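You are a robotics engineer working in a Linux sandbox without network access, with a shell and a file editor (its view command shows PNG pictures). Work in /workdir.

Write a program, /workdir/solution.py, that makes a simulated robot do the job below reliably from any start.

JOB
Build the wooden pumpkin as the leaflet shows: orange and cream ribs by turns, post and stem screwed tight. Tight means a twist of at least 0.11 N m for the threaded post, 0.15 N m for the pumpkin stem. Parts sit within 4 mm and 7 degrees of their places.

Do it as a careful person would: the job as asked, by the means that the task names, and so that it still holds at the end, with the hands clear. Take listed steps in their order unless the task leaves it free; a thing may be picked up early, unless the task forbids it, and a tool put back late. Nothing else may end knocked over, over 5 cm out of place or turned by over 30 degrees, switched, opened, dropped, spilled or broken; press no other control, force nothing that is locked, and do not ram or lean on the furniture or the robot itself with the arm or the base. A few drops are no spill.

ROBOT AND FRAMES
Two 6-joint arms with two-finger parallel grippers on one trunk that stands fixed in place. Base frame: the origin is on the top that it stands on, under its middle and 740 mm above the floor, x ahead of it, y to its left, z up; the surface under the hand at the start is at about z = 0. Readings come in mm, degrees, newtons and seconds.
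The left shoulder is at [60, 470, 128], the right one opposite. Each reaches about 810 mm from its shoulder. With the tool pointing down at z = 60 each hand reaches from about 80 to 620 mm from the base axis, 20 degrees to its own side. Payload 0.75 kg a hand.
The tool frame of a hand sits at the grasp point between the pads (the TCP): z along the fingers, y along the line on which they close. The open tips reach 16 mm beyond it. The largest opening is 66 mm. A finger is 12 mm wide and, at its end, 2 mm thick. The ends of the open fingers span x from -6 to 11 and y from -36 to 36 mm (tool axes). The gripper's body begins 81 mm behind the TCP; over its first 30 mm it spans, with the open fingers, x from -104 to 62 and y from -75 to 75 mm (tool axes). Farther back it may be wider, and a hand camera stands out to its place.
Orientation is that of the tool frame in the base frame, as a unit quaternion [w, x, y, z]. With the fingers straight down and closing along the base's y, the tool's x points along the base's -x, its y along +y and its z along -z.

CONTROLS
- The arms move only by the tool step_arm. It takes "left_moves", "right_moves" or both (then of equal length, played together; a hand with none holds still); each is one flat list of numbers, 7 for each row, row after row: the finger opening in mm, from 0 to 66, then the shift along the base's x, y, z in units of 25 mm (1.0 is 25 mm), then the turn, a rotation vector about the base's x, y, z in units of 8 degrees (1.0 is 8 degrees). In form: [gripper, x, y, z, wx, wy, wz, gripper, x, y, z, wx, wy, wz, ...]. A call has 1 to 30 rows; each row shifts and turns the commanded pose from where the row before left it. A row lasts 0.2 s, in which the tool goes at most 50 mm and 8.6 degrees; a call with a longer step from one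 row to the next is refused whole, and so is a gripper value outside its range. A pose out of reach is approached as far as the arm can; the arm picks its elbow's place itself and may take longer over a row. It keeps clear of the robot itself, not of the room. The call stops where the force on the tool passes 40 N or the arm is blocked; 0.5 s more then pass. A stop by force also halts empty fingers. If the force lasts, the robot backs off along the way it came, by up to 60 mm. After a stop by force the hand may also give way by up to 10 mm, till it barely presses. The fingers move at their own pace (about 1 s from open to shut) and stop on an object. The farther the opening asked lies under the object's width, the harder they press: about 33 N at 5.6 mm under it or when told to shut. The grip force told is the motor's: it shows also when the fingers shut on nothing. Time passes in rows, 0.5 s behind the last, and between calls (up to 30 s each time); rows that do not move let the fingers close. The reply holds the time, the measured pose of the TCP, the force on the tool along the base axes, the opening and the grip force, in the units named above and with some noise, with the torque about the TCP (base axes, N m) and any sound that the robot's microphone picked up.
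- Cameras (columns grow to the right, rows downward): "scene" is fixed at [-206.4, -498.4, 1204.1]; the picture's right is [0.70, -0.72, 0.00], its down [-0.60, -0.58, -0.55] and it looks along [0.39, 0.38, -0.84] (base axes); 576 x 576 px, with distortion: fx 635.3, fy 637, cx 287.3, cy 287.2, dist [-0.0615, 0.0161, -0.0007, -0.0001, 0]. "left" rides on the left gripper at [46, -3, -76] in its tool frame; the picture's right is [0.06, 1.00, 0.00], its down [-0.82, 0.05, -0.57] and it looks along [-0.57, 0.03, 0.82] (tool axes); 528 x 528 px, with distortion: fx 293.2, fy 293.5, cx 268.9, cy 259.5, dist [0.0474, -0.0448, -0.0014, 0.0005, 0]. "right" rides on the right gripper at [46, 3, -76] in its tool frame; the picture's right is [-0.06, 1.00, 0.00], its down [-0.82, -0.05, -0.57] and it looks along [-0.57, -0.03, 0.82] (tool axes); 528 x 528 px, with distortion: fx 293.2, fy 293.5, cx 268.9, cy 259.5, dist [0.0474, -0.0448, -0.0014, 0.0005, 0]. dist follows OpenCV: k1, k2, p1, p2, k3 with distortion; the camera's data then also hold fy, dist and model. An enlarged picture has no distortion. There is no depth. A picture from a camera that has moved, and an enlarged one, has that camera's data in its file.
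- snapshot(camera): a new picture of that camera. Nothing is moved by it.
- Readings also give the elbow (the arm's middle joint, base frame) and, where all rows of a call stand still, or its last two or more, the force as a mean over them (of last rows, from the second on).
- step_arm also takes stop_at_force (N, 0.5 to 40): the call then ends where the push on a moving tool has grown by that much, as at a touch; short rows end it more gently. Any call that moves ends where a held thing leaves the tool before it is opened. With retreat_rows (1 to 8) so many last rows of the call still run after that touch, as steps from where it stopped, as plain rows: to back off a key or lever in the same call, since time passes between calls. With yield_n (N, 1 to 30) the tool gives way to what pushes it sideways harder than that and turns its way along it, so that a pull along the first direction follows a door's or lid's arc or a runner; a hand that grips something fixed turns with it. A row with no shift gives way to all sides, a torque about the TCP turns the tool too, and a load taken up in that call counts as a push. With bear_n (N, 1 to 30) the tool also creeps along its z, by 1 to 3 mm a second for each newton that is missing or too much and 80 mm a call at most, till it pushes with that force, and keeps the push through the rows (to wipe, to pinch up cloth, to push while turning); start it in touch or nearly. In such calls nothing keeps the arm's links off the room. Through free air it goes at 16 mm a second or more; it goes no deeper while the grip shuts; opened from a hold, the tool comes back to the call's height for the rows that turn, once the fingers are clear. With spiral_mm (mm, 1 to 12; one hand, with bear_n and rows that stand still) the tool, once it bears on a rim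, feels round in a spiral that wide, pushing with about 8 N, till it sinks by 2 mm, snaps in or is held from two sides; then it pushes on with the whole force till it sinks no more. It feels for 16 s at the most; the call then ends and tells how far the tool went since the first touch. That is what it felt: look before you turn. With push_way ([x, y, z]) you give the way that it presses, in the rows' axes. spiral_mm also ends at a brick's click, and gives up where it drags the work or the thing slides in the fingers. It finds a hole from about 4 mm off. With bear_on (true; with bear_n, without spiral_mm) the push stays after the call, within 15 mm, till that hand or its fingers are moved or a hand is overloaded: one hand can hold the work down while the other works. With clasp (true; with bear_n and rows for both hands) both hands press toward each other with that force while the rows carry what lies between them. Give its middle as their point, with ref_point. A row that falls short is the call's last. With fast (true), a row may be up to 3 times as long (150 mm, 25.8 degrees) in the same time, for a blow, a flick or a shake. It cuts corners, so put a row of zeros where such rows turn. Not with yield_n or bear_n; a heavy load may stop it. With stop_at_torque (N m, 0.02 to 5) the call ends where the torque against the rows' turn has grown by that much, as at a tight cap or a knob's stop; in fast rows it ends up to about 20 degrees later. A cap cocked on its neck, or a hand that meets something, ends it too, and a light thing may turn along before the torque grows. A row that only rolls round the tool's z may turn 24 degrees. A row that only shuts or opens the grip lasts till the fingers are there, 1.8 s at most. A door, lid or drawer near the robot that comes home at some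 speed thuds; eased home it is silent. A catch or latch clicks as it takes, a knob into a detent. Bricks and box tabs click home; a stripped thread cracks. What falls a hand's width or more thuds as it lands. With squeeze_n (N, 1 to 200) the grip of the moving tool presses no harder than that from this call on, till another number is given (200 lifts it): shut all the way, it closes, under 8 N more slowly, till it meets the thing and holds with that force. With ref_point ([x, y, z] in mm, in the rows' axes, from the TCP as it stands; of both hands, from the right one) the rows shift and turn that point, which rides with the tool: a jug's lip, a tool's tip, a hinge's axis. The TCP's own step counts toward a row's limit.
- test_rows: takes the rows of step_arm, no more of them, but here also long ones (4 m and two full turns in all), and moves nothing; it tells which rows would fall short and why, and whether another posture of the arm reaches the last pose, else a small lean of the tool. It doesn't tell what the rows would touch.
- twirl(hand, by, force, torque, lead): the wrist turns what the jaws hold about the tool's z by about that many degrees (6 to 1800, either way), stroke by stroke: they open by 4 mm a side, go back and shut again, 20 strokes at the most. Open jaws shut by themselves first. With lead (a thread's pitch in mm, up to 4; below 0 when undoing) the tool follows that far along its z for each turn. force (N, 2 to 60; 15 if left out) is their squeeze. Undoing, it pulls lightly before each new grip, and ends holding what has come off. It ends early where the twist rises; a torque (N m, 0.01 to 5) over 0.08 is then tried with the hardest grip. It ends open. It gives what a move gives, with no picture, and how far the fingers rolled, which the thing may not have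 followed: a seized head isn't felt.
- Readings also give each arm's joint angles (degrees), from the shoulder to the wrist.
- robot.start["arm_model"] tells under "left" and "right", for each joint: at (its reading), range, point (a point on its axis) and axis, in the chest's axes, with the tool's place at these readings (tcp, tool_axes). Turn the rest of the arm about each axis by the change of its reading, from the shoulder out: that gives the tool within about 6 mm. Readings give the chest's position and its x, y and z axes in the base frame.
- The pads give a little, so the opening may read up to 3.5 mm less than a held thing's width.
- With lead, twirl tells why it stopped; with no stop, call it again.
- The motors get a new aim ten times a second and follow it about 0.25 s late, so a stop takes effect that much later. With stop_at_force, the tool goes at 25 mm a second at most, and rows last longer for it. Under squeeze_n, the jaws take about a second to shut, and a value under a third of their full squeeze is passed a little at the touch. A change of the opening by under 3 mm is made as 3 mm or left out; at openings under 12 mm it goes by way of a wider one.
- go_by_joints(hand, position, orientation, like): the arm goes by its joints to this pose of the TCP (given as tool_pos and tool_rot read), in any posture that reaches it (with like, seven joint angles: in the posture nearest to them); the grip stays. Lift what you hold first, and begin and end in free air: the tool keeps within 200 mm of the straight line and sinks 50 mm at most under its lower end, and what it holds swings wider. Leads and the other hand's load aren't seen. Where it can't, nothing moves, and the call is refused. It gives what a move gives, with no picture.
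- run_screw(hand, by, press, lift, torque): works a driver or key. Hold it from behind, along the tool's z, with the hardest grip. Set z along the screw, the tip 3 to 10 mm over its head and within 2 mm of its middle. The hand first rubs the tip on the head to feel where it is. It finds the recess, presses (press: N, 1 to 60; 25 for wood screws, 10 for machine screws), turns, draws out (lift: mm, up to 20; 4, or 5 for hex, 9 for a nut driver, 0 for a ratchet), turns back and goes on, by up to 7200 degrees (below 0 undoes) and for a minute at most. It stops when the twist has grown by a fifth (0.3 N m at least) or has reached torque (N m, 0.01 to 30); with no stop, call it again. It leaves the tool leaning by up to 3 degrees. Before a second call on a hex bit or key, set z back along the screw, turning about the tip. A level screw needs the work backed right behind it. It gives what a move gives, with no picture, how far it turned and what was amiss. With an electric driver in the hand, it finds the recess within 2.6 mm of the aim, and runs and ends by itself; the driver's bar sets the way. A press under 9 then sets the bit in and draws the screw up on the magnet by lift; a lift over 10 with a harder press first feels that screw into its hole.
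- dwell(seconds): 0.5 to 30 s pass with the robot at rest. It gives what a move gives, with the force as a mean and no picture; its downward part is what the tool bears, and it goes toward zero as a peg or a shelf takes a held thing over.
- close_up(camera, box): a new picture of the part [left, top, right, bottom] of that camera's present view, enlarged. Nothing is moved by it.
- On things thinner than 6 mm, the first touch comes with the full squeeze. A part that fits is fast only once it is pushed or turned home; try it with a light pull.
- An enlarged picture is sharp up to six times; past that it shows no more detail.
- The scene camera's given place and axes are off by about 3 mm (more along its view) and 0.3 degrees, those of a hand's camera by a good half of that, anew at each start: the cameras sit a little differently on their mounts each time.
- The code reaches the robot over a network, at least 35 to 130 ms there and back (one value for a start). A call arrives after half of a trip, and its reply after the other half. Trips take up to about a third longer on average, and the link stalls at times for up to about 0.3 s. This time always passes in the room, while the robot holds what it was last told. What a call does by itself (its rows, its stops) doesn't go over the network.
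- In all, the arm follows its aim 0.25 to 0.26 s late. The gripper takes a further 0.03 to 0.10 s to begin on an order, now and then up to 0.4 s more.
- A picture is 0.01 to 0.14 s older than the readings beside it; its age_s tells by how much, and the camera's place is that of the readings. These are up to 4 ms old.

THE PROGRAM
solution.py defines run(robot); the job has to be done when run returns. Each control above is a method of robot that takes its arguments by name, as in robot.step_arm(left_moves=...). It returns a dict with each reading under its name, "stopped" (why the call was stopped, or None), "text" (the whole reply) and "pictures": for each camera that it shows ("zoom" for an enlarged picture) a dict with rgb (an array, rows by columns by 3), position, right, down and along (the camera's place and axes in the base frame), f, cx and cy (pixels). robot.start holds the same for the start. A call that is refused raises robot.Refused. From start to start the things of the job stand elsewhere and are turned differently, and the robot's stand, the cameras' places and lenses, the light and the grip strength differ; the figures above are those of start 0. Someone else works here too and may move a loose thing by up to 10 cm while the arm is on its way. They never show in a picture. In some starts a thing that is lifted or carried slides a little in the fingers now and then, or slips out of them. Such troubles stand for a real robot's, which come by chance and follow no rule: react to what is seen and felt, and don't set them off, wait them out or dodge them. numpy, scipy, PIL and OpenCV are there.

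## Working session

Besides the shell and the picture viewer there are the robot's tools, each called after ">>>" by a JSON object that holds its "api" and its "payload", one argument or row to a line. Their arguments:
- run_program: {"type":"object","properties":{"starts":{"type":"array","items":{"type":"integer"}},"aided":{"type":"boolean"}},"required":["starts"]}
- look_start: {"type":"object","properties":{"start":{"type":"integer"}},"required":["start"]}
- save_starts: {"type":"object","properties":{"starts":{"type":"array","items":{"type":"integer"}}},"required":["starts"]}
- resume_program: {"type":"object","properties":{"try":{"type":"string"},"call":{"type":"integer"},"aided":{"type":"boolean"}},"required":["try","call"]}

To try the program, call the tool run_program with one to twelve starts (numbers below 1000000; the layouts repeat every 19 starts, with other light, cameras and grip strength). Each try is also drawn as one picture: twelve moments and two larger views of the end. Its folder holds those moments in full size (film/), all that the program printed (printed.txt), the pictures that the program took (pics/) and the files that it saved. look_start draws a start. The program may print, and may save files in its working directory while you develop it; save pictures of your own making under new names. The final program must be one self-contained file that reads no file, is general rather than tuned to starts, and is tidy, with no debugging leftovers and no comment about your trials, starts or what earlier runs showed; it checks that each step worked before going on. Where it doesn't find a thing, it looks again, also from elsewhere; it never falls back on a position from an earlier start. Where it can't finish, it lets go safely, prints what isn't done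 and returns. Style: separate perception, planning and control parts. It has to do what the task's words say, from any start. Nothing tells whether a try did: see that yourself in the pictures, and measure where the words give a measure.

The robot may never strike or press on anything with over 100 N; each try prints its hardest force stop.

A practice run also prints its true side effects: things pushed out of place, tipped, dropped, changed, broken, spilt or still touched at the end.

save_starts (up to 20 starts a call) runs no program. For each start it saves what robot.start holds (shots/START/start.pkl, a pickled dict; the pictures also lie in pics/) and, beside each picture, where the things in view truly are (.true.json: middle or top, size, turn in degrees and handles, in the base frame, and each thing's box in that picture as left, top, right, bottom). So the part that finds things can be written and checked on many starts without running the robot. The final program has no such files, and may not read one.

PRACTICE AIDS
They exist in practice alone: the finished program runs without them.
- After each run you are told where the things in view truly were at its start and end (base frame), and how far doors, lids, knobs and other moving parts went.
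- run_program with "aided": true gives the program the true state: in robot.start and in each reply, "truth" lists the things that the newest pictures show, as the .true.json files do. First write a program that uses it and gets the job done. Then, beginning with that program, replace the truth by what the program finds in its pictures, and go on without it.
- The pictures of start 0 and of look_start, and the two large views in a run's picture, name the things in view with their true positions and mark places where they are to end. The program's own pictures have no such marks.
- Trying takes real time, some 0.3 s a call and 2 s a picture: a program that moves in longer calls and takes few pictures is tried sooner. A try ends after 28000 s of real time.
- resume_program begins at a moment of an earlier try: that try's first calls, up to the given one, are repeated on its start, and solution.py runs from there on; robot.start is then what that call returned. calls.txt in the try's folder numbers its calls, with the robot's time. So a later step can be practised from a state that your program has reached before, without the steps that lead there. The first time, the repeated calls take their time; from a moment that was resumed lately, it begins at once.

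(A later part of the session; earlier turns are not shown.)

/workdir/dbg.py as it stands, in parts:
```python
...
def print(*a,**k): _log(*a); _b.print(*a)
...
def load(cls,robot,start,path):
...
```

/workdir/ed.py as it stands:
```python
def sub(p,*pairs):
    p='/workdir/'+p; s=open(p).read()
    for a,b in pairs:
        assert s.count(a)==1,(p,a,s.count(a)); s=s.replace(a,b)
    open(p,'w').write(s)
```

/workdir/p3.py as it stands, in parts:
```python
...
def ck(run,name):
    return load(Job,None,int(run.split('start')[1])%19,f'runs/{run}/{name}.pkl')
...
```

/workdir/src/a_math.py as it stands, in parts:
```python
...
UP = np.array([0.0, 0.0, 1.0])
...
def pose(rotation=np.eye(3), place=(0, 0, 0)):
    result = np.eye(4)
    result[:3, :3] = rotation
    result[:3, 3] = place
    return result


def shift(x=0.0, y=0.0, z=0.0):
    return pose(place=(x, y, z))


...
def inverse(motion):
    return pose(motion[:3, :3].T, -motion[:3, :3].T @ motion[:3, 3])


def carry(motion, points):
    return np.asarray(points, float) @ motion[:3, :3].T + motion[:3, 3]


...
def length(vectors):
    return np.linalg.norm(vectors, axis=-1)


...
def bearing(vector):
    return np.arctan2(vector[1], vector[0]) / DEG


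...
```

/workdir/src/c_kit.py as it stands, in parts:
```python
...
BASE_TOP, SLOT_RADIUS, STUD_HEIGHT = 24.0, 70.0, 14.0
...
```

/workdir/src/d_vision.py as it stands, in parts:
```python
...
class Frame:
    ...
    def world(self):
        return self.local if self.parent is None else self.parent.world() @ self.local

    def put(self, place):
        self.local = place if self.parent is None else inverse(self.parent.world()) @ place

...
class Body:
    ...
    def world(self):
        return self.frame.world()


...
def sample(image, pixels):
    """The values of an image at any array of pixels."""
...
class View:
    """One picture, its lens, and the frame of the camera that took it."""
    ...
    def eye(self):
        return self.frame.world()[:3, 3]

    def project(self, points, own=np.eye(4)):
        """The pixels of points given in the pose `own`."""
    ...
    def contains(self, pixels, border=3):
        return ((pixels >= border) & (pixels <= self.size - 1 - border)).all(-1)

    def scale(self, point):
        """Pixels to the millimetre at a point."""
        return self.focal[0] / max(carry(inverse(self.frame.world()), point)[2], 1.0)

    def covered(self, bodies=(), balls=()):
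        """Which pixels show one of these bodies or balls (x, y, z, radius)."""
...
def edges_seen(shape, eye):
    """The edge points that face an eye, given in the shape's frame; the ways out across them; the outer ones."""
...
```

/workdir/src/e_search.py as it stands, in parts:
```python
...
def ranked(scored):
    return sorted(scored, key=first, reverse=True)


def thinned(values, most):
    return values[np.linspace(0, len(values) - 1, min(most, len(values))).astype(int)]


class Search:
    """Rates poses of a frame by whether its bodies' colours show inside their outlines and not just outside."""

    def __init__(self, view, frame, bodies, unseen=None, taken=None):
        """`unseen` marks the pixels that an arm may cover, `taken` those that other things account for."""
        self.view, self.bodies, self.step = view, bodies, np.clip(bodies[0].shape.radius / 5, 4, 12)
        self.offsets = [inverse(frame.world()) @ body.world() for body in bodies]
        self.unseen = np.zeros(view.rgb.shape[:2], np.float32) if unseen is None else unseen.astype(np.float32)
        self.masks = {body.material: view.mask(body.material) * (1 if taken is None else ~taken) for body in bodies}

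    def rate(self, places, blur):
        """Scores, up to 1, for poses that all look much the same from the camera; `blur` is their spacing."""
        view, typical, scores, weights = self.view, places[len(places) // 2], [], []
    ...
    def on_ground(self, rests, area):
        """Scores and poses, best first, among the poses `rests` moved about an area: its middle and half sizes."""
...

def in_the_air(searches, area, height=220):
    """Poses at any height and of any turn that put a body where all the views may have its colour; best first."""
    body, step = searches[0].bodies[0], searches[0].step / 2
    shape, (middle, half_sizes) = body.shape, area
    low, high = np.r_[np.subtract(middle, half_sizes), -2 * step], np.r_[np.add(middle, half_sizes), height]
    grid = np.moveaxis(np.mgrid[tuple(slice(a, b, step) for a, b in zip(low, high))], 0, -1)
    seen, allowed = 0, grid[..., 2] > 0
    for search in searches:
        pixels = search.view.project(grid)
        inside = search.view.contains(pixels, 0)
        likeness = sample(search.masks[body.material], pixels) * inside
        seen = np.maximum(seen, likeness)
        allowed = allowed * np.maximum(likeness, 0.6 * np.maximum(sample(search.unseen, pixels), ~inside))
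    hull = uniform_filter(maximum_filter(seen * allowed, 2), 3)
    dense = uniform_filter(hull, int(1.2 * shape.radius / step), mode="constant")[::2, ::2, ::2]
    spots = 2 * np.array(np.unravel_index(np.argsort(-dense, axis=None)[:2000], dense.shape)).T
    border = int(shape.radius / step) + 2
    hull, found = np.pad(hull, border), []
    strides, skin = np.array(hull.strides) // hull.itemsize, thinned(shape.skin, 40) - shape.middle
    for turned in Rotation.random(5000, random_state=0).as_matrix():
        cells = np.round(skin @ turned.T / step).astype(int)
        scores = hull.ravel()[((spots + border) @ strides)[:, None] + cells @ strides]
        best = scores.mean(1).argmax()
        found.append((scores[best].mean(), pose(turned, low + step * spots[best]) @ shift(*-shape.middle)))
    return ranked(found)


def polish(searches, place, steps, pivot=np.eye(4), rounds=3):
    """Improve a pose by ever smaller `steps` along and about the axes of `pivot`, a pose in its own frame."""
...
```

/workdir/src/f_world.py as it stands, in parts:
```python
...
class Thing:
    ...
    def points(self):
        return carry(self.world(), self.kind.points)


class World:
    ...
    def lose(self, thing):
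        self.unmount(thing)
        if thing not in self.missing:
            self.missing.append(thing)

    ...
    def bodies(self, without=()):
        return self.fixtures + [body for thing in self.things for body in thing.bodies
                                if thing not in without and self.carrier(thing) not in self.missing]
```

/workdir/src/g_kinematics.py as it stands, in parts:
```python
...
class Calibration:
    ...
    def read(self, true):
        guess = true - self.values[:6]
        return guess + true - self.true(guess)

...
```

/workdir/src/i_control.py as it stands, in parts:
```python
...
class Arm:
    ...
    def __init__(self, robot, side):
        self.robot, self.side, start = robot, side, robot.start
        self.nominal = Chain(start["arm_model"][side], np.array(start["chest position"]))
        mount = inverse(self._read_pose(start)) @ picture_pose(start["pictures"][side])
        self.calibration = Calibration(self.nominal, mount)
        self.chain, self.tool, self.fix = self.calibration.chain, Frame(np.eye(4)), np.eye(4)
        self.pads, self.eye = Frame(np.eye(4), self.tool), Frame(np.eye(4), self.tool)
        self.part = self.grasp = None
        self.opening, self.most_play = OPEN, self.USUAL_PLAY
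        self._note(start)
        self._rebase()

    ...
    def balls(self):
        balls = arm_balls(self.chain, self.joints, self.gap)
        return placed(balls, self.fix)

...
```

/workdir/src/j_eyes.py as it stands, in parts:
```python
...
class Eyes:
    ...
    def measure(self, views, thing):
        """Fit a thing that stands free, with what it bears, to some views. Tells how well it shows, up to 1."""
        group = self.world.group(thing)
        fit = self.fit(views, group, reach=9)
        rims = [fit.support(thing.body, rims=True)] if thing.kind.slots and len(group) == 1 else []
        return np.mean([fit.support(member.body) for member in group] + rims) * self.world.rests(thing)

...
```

```bash
cd /workdir && ls runs/049_start213/ && ls runs/049_start213/pics | tail -50 | tr '\n' ' '; cat src/b_shapes.py src/c_kit.py; cat p8.py; cat p1.py | head -40
```

```text
calls.txt
creeps.pkl
f0053_47.jpg
f0057_48.jpg
f0076_49.jpg
f0086_50.jpg
f0095_51.jpg
f0096_52.jpg
f0097_53.jpg
f0098_54.jpg
f0099_55.jpg
f0100_56.jpg
f0106_57.jpg
f0112_58.jpg
f0120_59.jpg
f0127_60.jpg
f0138_61.jpg
f0139_62.jpg
f0140_63.jpg
f0141_64.jpg
f0142_65.jpg
f0143_66.jpg
f0146_67.jpg
f0150_68.jpg
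f0154_69.jpg
f0158_70.jpg
f0161_71.jpg
f0161_72.jpg
f0161_73.jpg
f0161_74.jpg
f0161_75.jpg
f0161_76.jpg
f0161_77.jpg
f0161_78.jpg
f0161_79.jpg
f0161_80.jpg
f0161_81.jpg
f0161_82.jpg
f0165_83.jpg
f0169_84.jpg
f0173_85.jpg
f0178_86.jpg
f0181_87.jpg
f0181_88.jpg
f0181_89.jpg
f0181_90.jpg
f0181_91.jpg
f0181_92.jpg
f0181_93.jpg
f0181_94.jpg
f0181_95.jpg
f0181_96.jpg
f0181_97.jpg
f0181_98.jpg
f0184_99.jpg
f0186_100.jpg
f0186_101.jpg
f0186_102.jpg
f0186_103.jpg
f0189_104.jpg
f0189_105.jpg
f0189_106.jpg
f0189_107.jpg
f0189_108.jpg
f0189_109.jpg
f0189_110.jpg
f0189_111.jpg
f0189_112.jpg
f0189_113.jpg
f0189_114.jpg
f0189_115.jpg
f0192_116.jpg
f0195_117.jpg
f0195_118.jpg
f0195_119.jpg
f0195_120.jpg
f0195_121.jpg
f0195_122.jpg
f0195_123.jpg
f0195_124.jpg
f0195_125.jpg
f0195_126.jpg
f0195_127.jpg
f0195_128.jpg
f0199_129.jpg
f0199_130.jpg
f0202_131.jpg
f0202_132.jpg
f0207_133.jpg
f0208_134.jpg
f0209_135.jpg
f0210_136.jpg
f0211_137.jpg
f0212_138.jpg
f0214_139.jpg
f0218_140.jpg
f0222_141.jpg
f0225_142.jpg
f0228_143.jpg
f0228_144.jpg
f0228_145.jpg
f0228_146.jpg
f0228_147.jpg
f0228_148.jpg
f0228_149.jpg
f0228_150.jpg
f0228_151.jpg
f0228_152.jpg
f0228_153.jpg
f0228_154.jpg
f0231_155.jpg
f0234_156.jpg
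f0234_157.jpg
f0237_158.jpg
f0240_159.jpg
f0240_160.jpg
f0240_161.jpg
f0240_162.jpg
f0240_163.jpg
f0240_164.jpg
f0240_165.jpg
f0240_166.jpg
f0243_167.jpg
f0248_168.jpg
f0251_169.jpg
f0251_170.jpg
f0251_171.jpg
f0251_172.jpg
f0251_173.jpg
f0251_174.jpg
f0251_175.jpg
f0251_176.jpg
f0251_177.jpg
f0251_178.jpg
f0251_179.jpg
f0251_180.jpg
f0254_181.jpg
f0256_182.jpg
f0256_183.jpg
f0256_184.jpg
f0256_185.jpg
f0259_186.jpg
f0259_187.jpg
f0259_188.jpg
f0259_189.jpg
f0259_190.jpg
f0259_191.jpg
f0259_192.jpg
f0259_193.jpg
f0259_194.jpg
f0259_195.jpg
f0259_196.jpg
f0259_197.jpg
f0262_198.jpg
f0265_199.jpg
f0265_200.jpg
f0268_201.jpg
f0271_202.jpg
f0271_203.jpg
f0271_204.jpg
f0271_205.jpg
f0271_206.jpg
f0271_207.jpg
f0271_208.jpg
f0271_209.jpg
f0271_210.jpg
f0271_211.jpg
f0271_212.jpg
f0271_213.jpg
f0275_214.jpg
f0278_215.jpg
f0278_216.jpg
f0283_217.jpg
f0287_218.jpg
f0291_219.jpg
f0294_220.jpg
f0295_221.jpg
f0296_222.jpg
f0297_223.jpg
f0298_224.jpg
f0299_225.jpg
f0301_226.jpg
f0305_227.jpg
f0309_228.jpg
f0312_229.jpg
f0315_230.jpg
f0315_231.jpg
f0315_232.jpg
f0315_233.jpg
f0315_234.jpg
f0315_235.jpg
f0315_236.jpg
f0315_237.jpg
f0315_238.jpg
f0315_239.jpg
f0315_240.jpg
f0315_241.jpg
f0318_242.jpg
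f0322_243.jpg
f0325_244.jpg
f0325_245.jpg
f0325_246.jpg
f0325_247.jpg
f0325_248.jpg
f0325_249.jpg
f0325_250.jpg
f0325_251.jpg
f0325_252.jpg
f0325_253.jpg
f0325_254.jpg
f0325_255.jpg
f0328_256.jpg
f0331_257.jpg
f0331_258.jpg
f0331_259.jpg
f0331_260.jpg
f0335_261.jpg
f0338_262.jpg
f0338_263.jpg
f0338_264.jpg
f0338_265.jpg
f0338_266.jpg
f0338_267.jpg
f0338_268.jpg
f0338_269.jpg
f0338_270.jpg
f0338_271.jpg
f0338_272.jpg
f0338_273.jpg
f0341_274.jpg
f0344_275.jpg
f0344_276.jpg
f0344_277.jpg
f0344_278.jpg
f0344_279.jpg
f0344_280.jpg
f0344_281.jpg
f0344_282.jpg
f0344_283.jpg
f0344_284.jpg
f0344_285.jpg
f0344_286.jpg
f0347_287.jpg
f0350_288.jpg
f0350_289.jpg
f0350_290.jpg
f0350_291.jpg
f0350_292.jpg
f0350_293.jpg
f0350_294.jpg
f0350_295.jpg
f0350_296.jpg
f0350_297.jpg
f0350_298.jpg
f0350_299.jpg
f0353_300.jpg
f0356_301.jpg
f0356_302.jpg
f0356_303.jpg
f0356_304.jpg
f0356_305.jpg
f0356_306.jpg
f0356_307.jpg
f0356_308.jpg
f0356_309.jpg
f0356_310.jpg
f0356_311.jpg
f0356_312.jpg
f0360_313.jpg
f0363_314.jpg
f0363_315.jpg
f0363_316.jpg
f0363_317.jpg
f0363_318.jpg
f0363_319.jpg
f0363_320.jpg
f0363_321.jpg
f0363_322.jpg
f0363_323.jpg
f0363_324.jpg
f0363_325.jpg
f0369_326.jpg
f0373_327.jpg
f0377_328.jpg
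f0380_329.jpg
f0381_330.jpg
f0382_331.jpg
f0383_332.jpg
f0384_333.jpg
f0385_334.jpg
f0387_335.jpg
f0391_336.jpg
f0395_337.jpg
f0398_338.jpg
f0401_339.jpg
f0401_340.jpg
f0401_341.jpg
f0401_342.jpg
f0401_343.jpg
f0401_344.jpg
f0401_345.jpg
f0401_346.jpg
f0401_347.jpg
f0401_348.jpg
f0401_349.jpg
f0401_350.jpg
f0404_351.jpg
f0407_352.jpg
f0407_353.jpg
f0407_354.jpg
f0407_355.jpg
f0407_356.jpg
f0407_357.jpg
f0407_358.jpg
f0407_359.jpg
f0407_360.jpg
f0407_361.jpg
f0407_362.jpg
f0407_363.jpg
f0410_364.jpg
f0413_365.jpg
f0413_366.jpg
f0413_367.jpg
f0413_368.jpg
f0413_369.jpg
f0413_370.jpg
f0413_371.jpg
f0413_372.jpg
f0413_373.jpg
f0413_374.jpg
f0413_375.jpg
f0413_376.jpg
f0416_377.jpg
f0421_378.jpg
f0424_379.jpg
f0424_380.jpg
f0424_381.jpg
f0424_382.jpg
f0424_383.jpg
f0424_384.jpg
f0424_385.jpg
f0424_386.jpg
f0424_387.jpg
f0424_388.jpg
f0427_389.jpg
f0430_390.jpg
f0430_391.jpg
f0430_392.jpg
f0430_393.jpg
f0433_394.jpg
f0436_395.jpg
f0436_396.jpg
f0439_397.jpg
f0442_398.jpg
f0442_399.jpg
f0446_400.jpg
f0449_401.jpg
f0449_402.jpg
f0449_403.jpg
f0449_404.jpg
f0449_405.jpg
f0449_406.jpg
f0449_407.jpg
f0449_408.jpg
f0449_409.jpg
f0449_410.jpg
f0449_411.jpg
f0449_412.jpg
f0454_413.jpg
f0458_414.jpg
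f0462_415.jpg
f0465_416.jpg
f0466_417.jpg
f0467_418.jpg
f0468_419.jpg
f0469_420.jpg
f0470_421.jpg
f0472_422.jpg
f0476_423.jpg
f0480_424.jpg
f0483_425.jpg
f0486_426.jpg
f0486_427.jpg
f0486_428.jpg
f0486_429.jpg
f0486_430.jpg
f0486_431.jpg
f0489_432.jpg
f0492_433.jpg
f0492_434.jpg
f0495_435.jpg
f0498_436.jpg
f0498_437.jpg
f0498_438.jpg
f0498_439.jpg
f0498_440.jpg
f0498_441.jpg
f0498_442.jpg
f0498_443.jpg
f0498_444.jpg
f0498_445.jpg
f0498_446.jpg
f0498_447.jpg
f0501_448.jpg
f0504_449.jpg
f0504_450.jpg
f0508_451.jpg
f0511_452.jpg
f0511_453.jpg
f0511_454.jpg
f0511_455.jpg
f0511_456.jpg
f0511_457.jpg
f0514_458.jpg
f0517_459.jpg
f0517_460.jpg
f0517_461.jpg
f0517_462.jpg
f0517_463.jpg
f0517_464.jpg
f0517_465.jpg
f0517_466.jpg
f0517_467.jpg
f0517_468.jpg
f0517_469.jpg
f0517_470.jpg
f0520_471.jpg
f0523_472.jpg
f0523_473.jpg
f0523_474.jpg
f0523_475.jpg
f0523_476.jpg
f0523_477.jpg
f0523_478.jpg
f0523_479.jpg
f0523_480.jpg
f0523_481.jpg
f0523_482.jpg
f0523_483.jpg
f0526_484.jpg
f0529_485.jpg
f0529_486.jpg
f0529_487.jpg
f0529_488.jpg
f0533_489.jpg
f0536_490.jpg
f0536_491.jpg
f0536_492.jpg
f0536_493.jpg
f0536_494.jpg
f0536_495.jpg
f0536_496.jpg
f0536_497.jpg
f0536_498.jpg
f0536_499.jpg
f0536_500.jpg
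f0536_501.jpg
f0541_502.jpg
f0545_503.jpg
f0549_504.jpg
f0552_505.jpg
f0553_506.jpg
f0554_507.jpg
f0555_508.jpg
f0556_509.jpg
f0557_510.jpg
f0559_511.jpg
f0563_512.jpg
f0567_513.jpg
f0570_514.jpg
f0573_515.jpg
f0573_516.jpg
f0573_517.jpg
f0573_518.jpg
f0573_519.jpg
f0573_520.jpg
f0573_521.jpg
f0573_522.jpg
f0576_523.jpg
f0579_524.jpg
f0579_525.jpg
f0579_526.jpg
f0579_527.jpg
f0579_528.jpg
f0579_529.jpg
f0579_530.jpg
f0579_531.jpg
f0579_532.jpg
f0579_533.jpg
f0579_534.jpg
f0579_535.jpg
f0582_536.jpg
f0585_537.jpg
f0585_538.jpg
f0585_539.jpg
f0585_540.jpg
f0585_541.jpg
f0585_542.jpg
f0585_543.jpg
f0585_544.jpg
f0585_545.jpg
f0585_546.jpg
f0585_547.jpg
f0585_548.jpg
f0588_549.jpg
f0593_550.jpg
f0596_551.jpg
f0596_552.jpg
f0596_553.jpg
f0596_554.jpg
f0596_555.jpg
f0596_556.jpg
f0596_557.jpg
f0596_558.jpg
f0596_559.jpg
f0596_560.jpg
f0596_561.jpg
f0596_562.jpg
f0599_563.jpg
f0602_564.jpg
f0602_565.jpg
f0602_566.jpg
f0602_567.jpg
f0602_568.jpg
f0602_569.jpg
f0602_570.jpg
f0602_571.jpg
f0602_572.jpg
f0602_573.jpg
f0602_574.jpg
f0602_575.jpg
f0605_576.jpg
f0608_577.jpg
f0608_578.jpg
f0608_579.jpg
f0608_580.jpg
f0608_581.jpg
f0608_582.jpg
f0608_583.jpg
f0608_584.jpg
f0608_585.jpg
f0608_586.jpg
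f0608_587.jpg
f0608_588.jpg
f0611_589.jpg
f0614_590.jpg
f0614_591.jpg
f0618_592.jpg
f0621_593.jpg
f0621_594.jpg
f0621_595.jpg
f0621_596.jpg
f0621_597.jpg
f0621_598.jpg
f0621_599.jpg
f0621_600.jpg
f0621_601.jpg
f0621_602.jpg
f0621_603.jpg
f0621_604.jpg
f0626_605.jpg
f0630_606.jpg
f0634_607.jpg
film
film.png
log.txt
pics
printed.txt
s00.pkl
solution.py
626_zoom.json 626_zoom.png 627_scene.json 627_scene.png 628_zoom.json 628_zoom.png 629_zoom.json 629_zoom.png 631_right.json 631_right.png 632_zoom.json 632_zoom.png 633_scene.json 633_scene.png 634_zoom.json 634_zoom.png 635_zoom.json 635_zoom.png 637_left.json 637_left.png 638_zoom.json 638_zoom.png 639_scene.json 639_scene.png 640_zoom.json 640_zoom.png 641_zoom.json 641_zoom.png 644_right.json 644_right.png 645_zoom.json 645_zoom.png 646_scene.json 646_scene.png 647_zoom.json 647_zoom.png 648_zoom.json 648_zoom.png 652_scene.json 652_scene.png 653_zoom.json 653_zoom.png 656_scene.json 656_scene.png 657_zoom.json 657_zoom.png 660_scene.json 660_scene.png 661_zoom.json 661_zoom.png # =====================================================================================
# Shapes of the kit's parts
# =====================================================================================

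class Section:
    """A flat outline with the signed distance to it (negative inside)."""
    MARGIN = 45.0

    def __init__(self, outline):
        outline = np.asarray(outline, float)
        self.step = max(0.25, np.ptp(outline, axis=0).max() / 600)
        self.low = outline.min(0) - self.MARGIN
        self.high = outline.max(0) + self.MARGIN
        columns, rows = np.ceil((self.high - self.low) / self.step).astype(int) + 1
        inside = np.zeros((rows, columns), np.uint8)
        cv2.fillPoly(inside, [np.round((outline - self.low) / self.step * 16).astype(np.int32)], 1, shift=4)
        self.field = self.step * (cv2.distanceTransform(1 - inside, cv2.DIST_L2, 5)
                                  - cv2.distanceTransform(inside, cv2.DIST_L2, 5) + inside)

    def distance(self, a, b):
        ca, cb = np.clip(a, self.low[0], self.high[0]), np.clip(b, self.low[1], self.high[1])
        rows = np.rint((cb - self.low[1]) / self.step).astype(int)
        columns = np.rint((ca - self.low[0]) / self.step).astype(int)
        near, beyond = self.field[rows, columns], np.hypot(a - ca, b - cb)
        return np.where(beyond > 0, np.maximum(beyond + self.MARGIN, np.hypot(near, beyond)), near)


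def along_outline(outline, spacing, closed=True):
    """Points spread along an anticlockwise outline, with its direction and outward normal there."""
    outline = np.asarray(outline, float)
    points, directions = [], []
    for start, end in zip(outline if closed else outline[:-1], np.roll(outline, -1, 0)):
        count = max(1, round(length(end - start) / spacing))
        points += [start + (end - start) * (k + 0.5) / count for k in range(count)]
        directions += [unit(end - start)] * count
    directions = np.array(directions)
    return np.array(points), directions, np.c_[directions[:, 1], -directions[:, 0]]


class Shape:
    """A solid as points on its edges. Each has a direction, the normals of two faces and a kind."""
    SMOOTH, SHARP, HOLE, OPENING = range(4)

    def __init__(self):
        self.points, self.directions, self.normal_a, self.normal_b = (np.zeros((0, 3)) for _ in range(4))
        self.kinds = np.zeros(0, int)
        self.skin = np.zeros((0, 3))
        self.facets = []

    def add_edges(self, points, directions, normal_a, normal_b, kind):
        for name, values in (("points", points), ("directions", directions),
                             ("normal_a", normal_a), ("normal_b", normal_b)):
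            setattr(self, name, np.r_[getattr(self, name), np.broadcast_to(values, points.shape)])
        self.kinds = np.r_[self.kinds, np.full(len(points), kind)]

    def add_hole(self, outline, place, spacing=2.0, kind=HOLE):
        """The rim of a dark hole, or of an opening that light may show through, in the xy plane of `place`."""
        points, directions, normals = along_outline(outline, spacing)
        raised = [np.c_[values, np.zeros(len(values))] for values in (points, directions, normals)]
        rotation = place[:3, :3].T
        self.add_edges(carry(place, raised[0]), raised[1] @ rotation, UP @ rotation,
                       raised[2] @ rotation, kind)

    def finish(self, corners):
        self.low, self.high = corners.min(0), corners.max(0)
        self.middle = (self.low + self.high) / 2
        self.radius = length(corners - self.middle).max()


class Prism(Shape):
    """An anticlockwise outline drawn out from `near` to `far`; `axes` are its two axes and the third one."""

    def __init__(self, outline, near, far, axes=np.eye(3), spacing=3.0):
        super().__init__()
        outline = np.asarray(outline, float)
        self.section, self.axes, self.near, self.far = Section(outline), np.asarray(axes, float), near, far

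        def place(flat, depth=0.0):
            return np.c_[flat, np.broadcast_to(depth, len(flat))] @ self.axes

        points, directions, normals = along_outline(outline, spacing)
        for depth, side in ((near, -1), (far, 1)):
            self.add_edges(place(points, depth), place(directions), side * self.axes[2], place(normals), self.SHARP)
        sides = unit(np.roll(outline, -1, 0) - outline)
        outward = np.c_[sides[:, 1], -sides[:, 0]]
        for part in np.arange(0.5, 2 * round((far - near) / 2 / spacing + 0.49)):
            depth = near + (far - near) * part / (2 * round((far - near) / 2 / spacing + 0.49))
            self.add_edges(place(outline, depth), self.axes[2], place(outward), place(np.roll(outward, 1, 0)),
                           self.SMOOTH)
        front, back = place(outline, near), place(outline, far)
        self.facets = [front[None], back[None], np.stack([front, np.roll(front, -1, 0), np.roll(back, -1, 0), back], 1)]
        grid = np.mgrid[tuple(slice(a, b, spacing) for a, b in zip(outline.min(0), outline.max(0)))].reshape(2, -1).T
        self.skin = place(grid[self.section.distance(*grid.T) < -1.5], (near + far) / 2)
        self.finish(np.r_[front, back])

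    def distance(self, points):
        a, b, c = np.moveaxis(points @ self.axes.T, -1, 0)
        flat, deep = self.section.distance(a, b), np.maximum(self.near - c, c - self.far)
        return np.where((flat > 0) & (deep > 0), np.hypot(flat, deep), np.maximum(flat, deep))


class Lathe(Shape):
    """A profile of (radius, height) points, from the bottom to the top, turned about z."""

    def __init__(self, profile, spacing=3.0, sides=48):
        super().__init__()
        profile = np.asarray(profile, float)
        self.section = Section(np.r_[profile, profile[::-1] * [-1, 1]])

        def spin(flat, angles):
            flat = np.atleast_2d(flat)[:, None]
            return np.stack(np.broadcast_arrays(flat[..., 0] * np.cos(angles), flat[..., 0] * np.sin(angles),
                                                flat[..., 1]), -1).reshape(-1, 3)

        angles = np.arange(sides) * 2 * np.pi / sides
        points, directions, normals = along_outline(profile, spacing, closed=False)
        self.add_edges(spin(points, angles), spin(directions, angles), spin(normals, angles - np.pi / sides),
                       spin(normals, angles + np.pi / sides), self.SMOOTH)
        ways = unit(np.diff(profile, axis=0))
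        outward = np.r_[[[0, -1]], np.c_[ways[:, 1], -ways[:, 0]], [[0, 1]]]
        for corner, below, above in zip(profile, outward, outward[1:]):
            count = max(16, round(2 * np.pi * corner[0] / spacing))
            ring = np.arange(count) * 2 * np.pi / count
            self.add_edges(spin(corner, ring), spin([1, 0], ring + np.pi / 2), spin(below, ring), spin(above, ring),
                           self.SHARP if below @ above < 0.5 else self.SMOOTH)
        rings = spin(profile, angles[::2]).reshape(len(profile), -1, 3)
        beside = np.roll(rings, -1, 1)
        self.facets = [rings, np.stack([rings[:-1], beside[:-1], beside[1:], rings[1:]], 2).reshape(-1, 4, 3)]
        self.skin = spin(points * [0.6, 1], angles[::8])
        self.finish(rings.reshape(-1, 3))

    def distance(self, points):
        return self.section.distance(np.hypot(points[..., 0], points[..., 1]), points[..., 2])


def rectangle(x0, x1, y0, y1):
    return np.array([(x0, y0), (x1, y0), (x1, y1), (x0, y1)], float)


def circle(radius, corners=24):
    angles = np.arange(corners) * 2 * np.pi / corners
    return radius * np.c_[np.cos(angles), np.sin(angles)]


def rounded_block(size_x, size_y, height, corner=8.0):
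    arcs = [np.sign(arc[1]) * [size_x / 2 - corner, size_y / 2 - corner] + arc
            for arc in (np.roll(circle(corner, 12), -3 * k, 0)[:4] for k in range(4))]
    return Prism(np.concatenate(arcs), 0, height, spacing=5.0)


def plate(outline, thickness, spacing):
    """A flat part that stands in its own xz plane."""
    return Prism(outline, -thickness / 2, thickness / 2, axes=[(1, 0, 0), (0, 0, 1), (0, -1, 0)], spacing=spacing)


# =====================================================================================
# The kit. Ribs and leaves have their origin on the tenon's shoulder and x pointing outward,
# the base has its origin in the middle of its top, and all else in the middle of its foot.
# =====================================================================================

BASE_TOP, SLOT_RADIUS, STUD_HEIGHT = 24.0, 70.0, 14.0
POST_WOOD, POST_HEIGHT = 126.0, 150.0
CROWN_SEAT, CROWN_HEIGHT, CROWN_RECESS, LEAF_RADIUS = 118.0, 21.0, 8.0, 21.0
RIB_TENON, LEAF_TENON = 16.0, 12.0
HOLDER_TOP, HOLDER_PITCH, POST_FOOT = 22.0, 44.0, 6.0
THREAD_TRAVEL, LEAFLET_HEIGHT = 5.5, 240.0
POST_TWIST, STEM_TWIST = 0.11, 0.15

BASE = Lathe([(97.4, -BASE_TOP + 1), (97.4, 0)], spacing=5.0)
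for _slot in range(8):
    BASE.add_hole(rectangle(SLOT_RADIUS - 14.3, SLOT_RADIUS + 14.3, -3.3, 3.3), turn(z=45 * _slot))
STUD = Lathe([(3.9, 0), (3.9, STUD_HEIGHT - 1), (2.9, STUD_HEIGHT)], spacing=1.5, sides=24)
POST = Lathe([(10, 0), (10, 23), (8.7, 28), (10, 33), (10, 88), (8.7, 93), (10, 98), (10, POST_WOOD)], spacing=2.0)
POST_STUD = Lathe([(3.9, POST_WOOD), (3.9, POST_HEIGHT - 1), (2.9, POST_HEIGHT)], spacing=1.5, sides=24)
CROWN = Lathe([(25.5, CROWN_RECESS), (25.5, 0), (27.5, 0), (28.9, 1.4), (28.9, CROWN_HEIGHT - 1.2),
               (27.7, CROWN_HEIGHT)], spacing=2.0)
for _face in (shift(z=CROWN_HEIGHT - 0.8), shift(z=CROWN_RECESS) @ turn(x=180)):
    CROWN.add_hole(circle(4.6), _face, kind=Shape.OPENING)
    for _slot in range(2):
        CROWN.add_hole(rectangle(LEAF_RADIUS - 4.9, LEAF_RADIUS + 4.9, -2.8, 2.8), _face @ turn(z=180 * _slot),
                       spacing=1.0, kind=Shape.OPENING)
STEM = Lathe([(12.2, 0), (12.2, 11), (10.3, 28), (7.8, 44)], spacing=1.5)
RIB = plate([
    (13, -15.6), (13.9, -14.7), (13.9, 0.2), (22.1, 6), (29.1, 13.4), (34.6, 22.1), (38.7, 31.6), (41.4, 41.3),
    (42.7, 51.5), (42.9, 61.8), (41.9, 72.1), (39.7, 82), (36.1, 91.6), (31.3, 100.4), (25, 108.3), (17.9, 115),
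    (9.5, 120.6), (0, 125), (-10, 127.5), (-20.3, 127.8), (-30, 124.4), (-36.6, 115.8), (-46.9, 115.8),
    (-46.9, 123.2), (-49, 125.8), (-56, 125.8), (-56, 100.4), (-35, 102.8), (-25.2, 103.5), (-14.5, 103),
    (-4.5, 100), (3.8, 93.8), (10.1, 85.1), (14.3, 75.2), (16.4, 64.9), (16.6, 54.1), (15.3, 43.4), (12.4, 32.8),
    (7.9, 22.8), (2.1, 13.6), (-5.1, 5.9), (-13.9, -0.3), (-13.9, -14.7), (-13, -15.6)], 6.0, spacing=2.5)
LEAF = plate([
    (3.5, -12), (4.5, -11), (4.5, 0), (6.6, 0), (15.1, 13.8), (18.3, 10.7), (21.6, 1.4), (26.2, 9.8), (25.8, 14.6),
    (35.7, 10.4), (37.6, 13.8), (49.2, 15.3), (41.4, 20.8), (41.2, 24.6), (32.1, 27.6), (43.6, 32.9), (41.2, 36),
    (45.6, 47.1), (34.1, 44.1), (31.3, 47.2), (24.7, 37.1), (22.9, 45.4), (19.4, 46), (14.5, 55.2), (11.3, 43.3),
    (7.7, 41.8), (10.9, 31.4), (6.1, 32.4), (-2.3, 28.9), (6.1, 24.6), (8.7, 21), (-3.9, 7.5), (-5.6, 0),
    (-4.5, 0), (-4.5, -11), (-3.5, -12)], 5.2, spacing=1.5)
LONG_RACK, SHORT_RACK = rounded_block(100, 220, HOLDER_TOP), rounded_block(100, 180, HOLDER_TOP)
LEAF_BLOCK = rounded_block(60, 90, HOLDER_TOP)


# =====================================================================================
# The robot's links as balls (x, y, z, radius); those of the hand are in the tool frame
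# =====================================================================================

OPEN, FINGERTIP_CORNERS = 66.0, ((-6, 0, 16), (6, 0, 16))
UPPER_ARM = np.array([(0, 0, z, 42) for z in (70, 120, 170, 220, 265)] + [(25, 0, 295, 42)], float)
FOREARM = np.array([(0, 0, 0, 46), (0, 0, 50, 42), (0, 0, 100, 36), (0, 0, 145, 36), (0, 0, 190, 40),
                    (0, 0, 240, 46), (0, 0, 295, 50)], float)
PALM = np.array([(0, 0, -170, 42), (-8, 0, -122, 36), (49, 0, -81, 18), (-58, 0, -124, 25),
                 *((-89, y, -113, 27) for y in (-10, 10)),
                 *((x, y, -88, 21) for x in (-15, 13) for y in (-63, -38, -13, 13, 38, 63))], float)
FINGER = np.array([(side * (6 + 0.33 * depth - radius), radius, 16 - depth, radius)
                   for depth, radius in ((1.5, 1.5), (6, 2.2), (11, 3.2), (17, 4.4), (24, 5.8), (33, 7.6), (44, 9.8),
                                         (57, 12.4), (75, 16)) for side in (-1, 0, 1)])


exec(open('p3.py').read().split("if __name__=='__main__':\n    c=ck")[0])
import time,sys
def render(c,cam,frame,true):
    v=copy.copy(cam.lens); v.frame=frame; v.masks={}
    w=c.world; ahead=inverse(frame.world()); items=[]
    for b in w.bodies()+[true]:
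        if carry(ahead@b.world(),b.shape.middle)[2]<b.shape.radius/2: continue
        for g in b.shape.facets:
            for f in g: items.append((length(carry(ahead@b.world(),f)).mean()+(60 if b.material in('pine',) or b is w.base.body else 0),b.material,v.project(f,b.world())))
    for *m,r in c.eyes.balls():
        if carry(ahead,m)[2]>1.2*r: items.append((length(carry(ahead,m)),None,v.project(m)+circle(0.8*r*v.scale(m))))
    names=list(View.COLOURS); im=np.zeros(v.rgb.shape[:2],np.uint8)
    for _,m,p in sorted(items,key=lambda x:-x[0]): cv2.fillPoly(im,[np.round(p).astype(np.int32)],names.index(m) if m else 99)
    for k,n in enumerate(names): v.masks[n]=cv2.GaussianBlur((im==k).astype(np.float32),(0,0),0.7)*0.9
    v.masks['cream']=np.maximum(v.masks['cream'],0.6*v.masks['pine']); v.masks['bark']=np.maximum(v.masks['bark'],0.4*v.masks['walnut']); v.masks['walnut']=np.maximum(v.masks['walnut'],0.4*v.masks['bark'])
    v.im=im; return v
def drop(w,part,rng):
    bodies=w.bodies(without=[part])[3:]; pts=part.body.shape.points[::7]
    while True:
        at=(part.holder or w.base).world()[:3,3] if rng.random()<0.5 else w.base.world()[:3,3]
        p=pose(Rotation.random(random_state=rng).as_matrix(),[*(at[:2]+rng.normal(size=2)*60),0])@shift(*-part.body.shape.middle)
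        for z in range(260,0,-2):
            q=carry(shift(z=z)@p,pts)
            if q[:,2].min()<1 or min(b.shape.distance(carry(inverse(b.world()),q)).min() for b in bodies)<1: break
        if q[:,2].min()<(40 if part.body.shape.radius>60 else 200): return shift(z=z)@p
def err(part,a,b):
    if part.kind.threaded or part.kind.slots:
        e=lambda a,b:length(carry(a,[[0,0,0],[0,0,part.body.shape.high[2]]])-carry(b,[[0,0,0],[0,0,part.body.shape.high[2]]])).max()
        return min(e(a,b),e(a@part.kind.rests[1],b)) if part.kind.slots else e(a,b)
    return length(carry(a,part.kind.points)-carry(b,part.kind.points)).max()
def cases(n,seed=0):
    rng=np.random.default_rng(seed)
    for k in range(n):
        run=['043_start2','043_start3','043_start16','042_start7'][k%4]; which=['rib','rib','leaf','rib','stem','rib','crown','post','leaf'][k%9]
        name={'rib':'s0%d'%rng.integers(1,9),'leaf':'s12','stem':'s10','crown':'s09','post':'s00'}[which]
        c=ck(run,name); w=c.world
        part={'rib':next((r for r in rng.permutation(w.ribs) if r not in w.mounted),None),'leaf':w.leaves[0],'stem':w.stem,'crown':w.crown,'post':w.post}[which]
        true=drop(w,part,rng); w.lose(part); part.frame.put(shift(*rng.normal(size=2)*25,40)@true)
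        for a in c.arms: a.joints=c.parks[a][0]; a.fix=np.eye(4); a.tool.local=a.chain.tool(a.joints); a.gap=66
        yield c,part,true
if __name__=='__main__':
    good=[]
    for k,(c,part,true) in enumerate(cases(int(sys.argv[1]))):
        middle=carry(part.world(),part.body.shape.middle)[:2]; arm=c.nearest(c.arms,middle)
        vs=c.lookouts(arm,middle) if hasattr(c,'lookouts') else c.vantages(arm,ground_spots(middle,(60,60),30),arm.joints,distances=(300,360),facing=from_above)
        if not len(vs): print(k,part.name,'no vantage'); continue
        arm.joints=vs[0]; arm.tool.local=arm.chain.tool(arm.joints); tb=Body(part.body.shape,Frame(true),part.material)
        rng=np.random.default_rng(k)
        views=[render(c,c.eyes.cameras[arm],Frame(arm.eye.world()@from_twist(rng.normal(size=6)*[1,1,1,.3,.3,.3])),tb),render(c,c.eyes.scene,c.eyes.scene.frame,tb)]; views[0].frame=arm.eye
        t=time.time(); f=c.eyes.search_askew(views,part,(middle,(190,190))); t=time.time()-t
        es=[err(part,p,true) for _,p in f]; i=next((i for i,e in enumerate(es) if e<12),None); good.append(i is not None and i<6)
        print(k,part.name,carry(true,part.body.shape.middle).round(),f't {t:.1f} rank',i,'scores',round(f[0][0],2),i is not None and round(f[i][0],2),'err',round(es[0]),round(min(es)),flush=True)
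    print(np.mean(good))
import sys,time; exec(''.join(open(f).read() for f in sorted(__import__('glob').glob('src/[a-y]_*.py'))))
import pickle,glob,json
np.set_printoptions(precision=2,suppress=True,linewidth=200)
def say(*a): print(*a)
class R: pass
def offline(s):
    r=R(); r.start=pickle.load(open(f'shots/{s}/start.pkl','rb')); c=Job(r); w=c.world
    T=[t for f in glob.glob(f'shots/{s}/pics/*.true.json') for t in json.load(open(f))['things']]
    names={'round pumpkin base':w.base,'long rib rack':w.holders[0],'short rib rack':w.holders[1],'leaf block':w.holders[2],'green crown':w.crown,'pumpkin stem':w.stem}
    for t in T:
        if t['name'] in names:
            W=shift(*t['centre'])@turn(z=t['yaw']); n=t['name']
            names[n].frame.local=W@shift(z=5) if 'base' in n else W@turn(z=-90)@shift(z=-11) if 'rack' in n or 'block' in n else W@shift(z=-t['size'][2]/2)
            if names[n] in w.missing: w.missing.remove(names[n])
    return c
if __name__=='__main__':
  for s in map(int,sys.argv[1:]):
    c=offline(s); w=c.world; t0=time.time(); out=[]
    def do(part,onto,seats):
        if w.carrier(part) in w.missing: out.append(part.name+':?')
        else:
            try:
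                r=c.planner.route(part,[onto.world()@x for x in seats],None); out.append(f"{part.name}:"+'>'.join(f"{p.arm.side[0]}{p.cost:.1f}/{180-tilt(p.grasp.place):.0f}" for p in r))
            except Trouble as e: out.append(part.name+':FAIL')
        part.frame.parent,part.frame.local=onto.frame,seats[0]; w.mounted[part]=seats[0]
        if part in w.missing: w.missing.remove(part)
        if part.kind.round or part is w.crown: down(part)
    def down(part):
        out.append(str([(l.arm.side[0],round(float(l.cost),1)) for l in c.planner.legs(part,[g for g in part.kind.grasps if g.cost==0],[part.world()],LIFT)[:1]]))
    do(w.post,w.base,[np.eye(4)])
    sl=c.share_seats()
    for r in sorted(w.ribs,key=lambda r:r.material!='orange'): do(r,w.base,[sl[r]])
    do(w.crown,w.post,[turn(z=bearing(sl[r][:3,3])+3)@shift(z=118) for r in w.ribs if r.material=='orange'])
    do(w.stem,w.post,[shift(z=139)]); down(w.crown)
    for k,l in enumerate(w.leaves): do(l,w.crown,[LEAF_SEATS[k]])
    print(s,' '.join(out).replace('orange rib:','').replace('cream rib:',''),f'{time.time()-t0:.0f}s',flush=True)
```

View /workdir/runs/049_start213/pics/164_zoom.png

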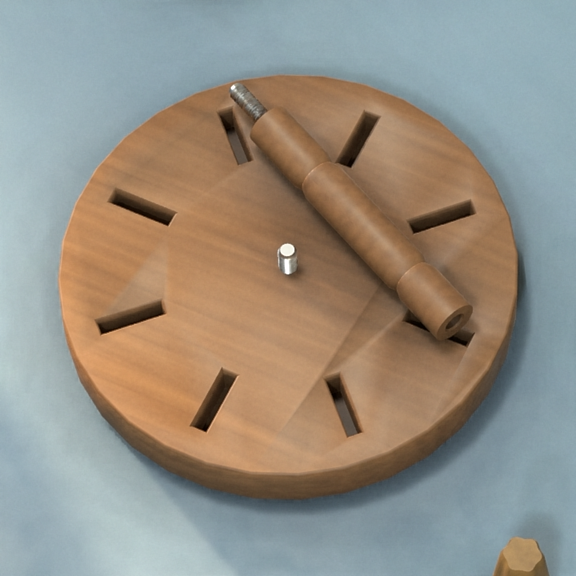

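```bash
cd /workdir && cp -r src old/src_ctx11 && python3 - <<'E'
from ed import sub
sub('src/e_search.py',('''def in_the_air(searches''','''class EdgeSearch(Search):
    """Rates poses by the contrast across the outline, for a body that lies on a ground of its own colour."""

    def rate(self, places, blur):
        view, body = self.view, self.bodies[0]
        index, across, outer = edges_seen(body.shape, carry(inverse(places[len(places) // 2]), view.eye()))
        edge, across = thinned(body.shape.points[index[outer]], 60), thinned(across[outer], 60)
        margin = max(blur / 2, 1.5 / view.scale(places[0, :3, 3]))
        inside, outside = (view.project((edge + side * across) @ np.swapaxes(places[:, :3, :3], 1, 2)
                                        + places[:, None, :3, 3]) for side in (-margin, margin))
        contrast = length(sample(view.features, inside) - sample(view.features, outside))
        shown = view.contains(inside) * (1 - sample(self.unseen, inside))
        return (shown * contrast / (contrast + 0.05) * (0.5 + 0.5 * sample(self.masks[body.material], inside))).mean(1)


def in_the_air(searches'''))
E
cat > p12.py <<'E'
exec(open('p3.py').read().split("if __name__=='__main__':\n    c=ck")[0])
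import time,sys
from PIL import Image
c=ck('049_start213','s00'); w=c.world
def pic(n):
    d=json.load(open(f'runs/049_start213/pics/{n}.json')); d['rgb']=np.array(Image.open(f'runs/049_start213/pics/{n}.png').convert('RGB')); return d
print(w.base.world()[:3,3])
v=View(pic('164_zoom'),c.eyes.scene.frame,c.eyes.scene.lens.table_colour)
part=w.post; w.lose(part)
t=time.time()
s=EdgeSearch(v,part.frame,[part.body])
rests=[shift(z=BASE_TOP)@r@shift(z=0) for r in part.kind.rests]
print(s.step)
s.step=4
f=s.on_ground(rests,(w.base.world()[:2,3],(170,170)))
print(time.time()-t)
for sc,p in f[:8]: print(round(sc,2),carry(p,[0,0,75]).round(),round(bearing(p[:3,2])))
r=ranked(polish([s],p,(2,2,0,0,0,3),pose(p[:3,:3].T,part.body.shape.middle)) for _,p in f[:8])
for sc,p in r[:8]: print(round(sc,2),carry(p,[0,0,75]).round(),round(bearing(p[:3,2])))
E
python3 p12.py
```

```text
[229.   -48.16  24.  ]
12.0
1.1673274040222168
0.74 [261. -37.  34.] 90
0.74 [261. -63.  34.] -90
0.68 [260. -38.  34.] 100
0.67 [270. -78.  34.] -80
0.64 [260. -90.  34.] -100
0.64 [270. -42.  34.] 80
0.63 [247. -50.  34.] 110
0.62 [275. -63.  34.] -70
0.74 [262. -39.  34.] 91
0.74 [262. -38.  34.] 91
0.73 [262. -39.  34.] 92
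0.73 [263. -63.  34.] -89
0.65 [263. -83.  34.] -89
0.6 [266. -81.  34.] -86
0.55 [251. -45.  34.] 106
0.53 [279. -60.  34.] -71
```

```bash
cd /workdir && python3 - <<'E'
from ed import sub
sub('src/e_search.py',('''not just outside."""

    def __init__''','''not just outside."""
    LONGEST_STEP = 12

    def __init__'''),
('np.clip(bodies[0].shape.radius / 5, 4, 12)','np.clip(bodies[0].shape.radius / 5, 4, self.LONGEST_STEP)'),
('''own colour."""

    def rate''','''own colour."""
    LONGEST_STEP = 4

    def rate'''))
E
cat > p12.py <<'E'
exec(open('p3.py').read().split("if __name__=='__main__':\n    c=ck")[0])
import time,sys
from PIL import Image
def pic(run,n):
    d=json.load(open(f'runs/{run}/pics/{n}.json')); d['rgb']=np.array(Image.open(f'runs/{run}/pics/{n}.png').convert('RGB')); return d
for run in sorted(glob.glob('runs/04[89]_*')):
    run=run[5:]; c=ck(run,'s00'); w=c.world
    names=sorted(f.split('/')[-1][:-4] for f in glob.glob(f'runs/{run}/pics/*_zoom.png'))
    # the scene zoom of the bare base
    best=None
    for n in names[:30]:
        d=json.load(open(f'runs/{run}/pics/{n}.json'))
        if d['position'][2]>1000:
            v=View(pic(run,n),c.eyes.scene.frame,c.eyes.scene.lens.table_colour)
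            if length(v.project(w.base.world()[:3,3]-12*UP)-288)<25: best=n,v
    n,v=best; out=[]
    for part in (w.post,w.stem):
        w.lose(part)
        s=EdgeSearch(v,part.frame,[part.body],v.covered(balls=c.eyes.balls()))
        f=s.on_ground([shift(z=BASE_TOP)@r for r in part.kind.rests],(w.base.world()[:2,3],(170,170)))
        r=ranked(polish([s],p,(2,2,0,0,0,3),pose(p[:3,:3].T,part.body.shape.middle)) for _,p in f[:6])
        part.frame.put(r[0][1]); part.askew=True; w.missing.remove(part); sup=c.eyes.measure([v],part); w.lose(part)
        out.append((part.name,round(float(r[0][0]),2),round(float(sup),2),(carry(r[0][1],part.body.shape.middle)-w.base.world()[:3,3]).round().tolist()))
    print(run,n,out,flush=True)
E
python3 p12.py
```

```text
048_start101 063_zoom [('post', 0.51, 0.38, [-85.0, -40.0, 10.0]), ('stem', 0.57, 0.45, [71.0, 19.0, 10.0])]Traceback (most recent call last):
  File "/workdir/p12.py", line 16, in <module>
    n,v=best; out=[]
    ^^^
TypeError: cannot unpack non-iterable NoneType object
```

```bash
cd /workdir && sed -i 's/for n in names\[:30\]:/for n in [n for n in names if int(n.split("_")[0])<75]:/; s/<25: best=n,v/<45: best=n,v/; s/    n,v=best; out=\[\]/    if not best: continue\n    n,v=best; out=[]/' p12.py && python3 p12.py
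```

```text
048_start101 063_zoom [('post', 0.51, 0.38, [-85.0, -40.0, 10.0]), ('stem', 0.57, 0.45, [71.0, 19.0, 10.0])]
048_start206 065_zoom [('post', 0.52, 0.28, [-62.0, -67.0, 10.0]), ('stem', 0.39, 0.43, [47.0, -72.0, 22.0])]
048_start207 061_zoom [('post', 0.5, 0.32, [-49.0, 80.0, 10.0]), ('stem', 0.46, 0.41, [50.0, 59.0, 10.0])]
048_start208 059_zoom [('post', 0.49, 0.38, [-66.0, -67.0, 10.0]), ('stem', 0.48, 0.44, [39.0, 49.0, 10.0])]
048_start209 064_zoom [('post', 0.49, 0.32, [-75.0, -53.0, 10.0]), ('stem', 0.51, 0.0, [-105.0, -150.0, 22.0])]
049_start213 060_zoom [('post', 0.51, 0.24, [-49.0, -76.0, 10.0]), ('stem', 0.49, 0.37, [67.0, -53.0, 10.0])]
049_start216 060_zoom [('post', 0.47, 0.47, [-48.0, 77.0, 10.0]), ('stem', 0.45, 0.53, [74.0, -16.0, 10.0])]
049_start219 065_zoom [('post', 0.51, 0.24, [-51.0, 80.0, 10.0]), ('stem', 0.7, 0.0, [80.0, -148.0, 10.0])]
049_start221 063_zoom [('post', 0.49, 0.32, [-54.0, -74.0, 10.0]), ('stem', 0.45, 0.48, [32.0, -68.0, 10.0])]
```

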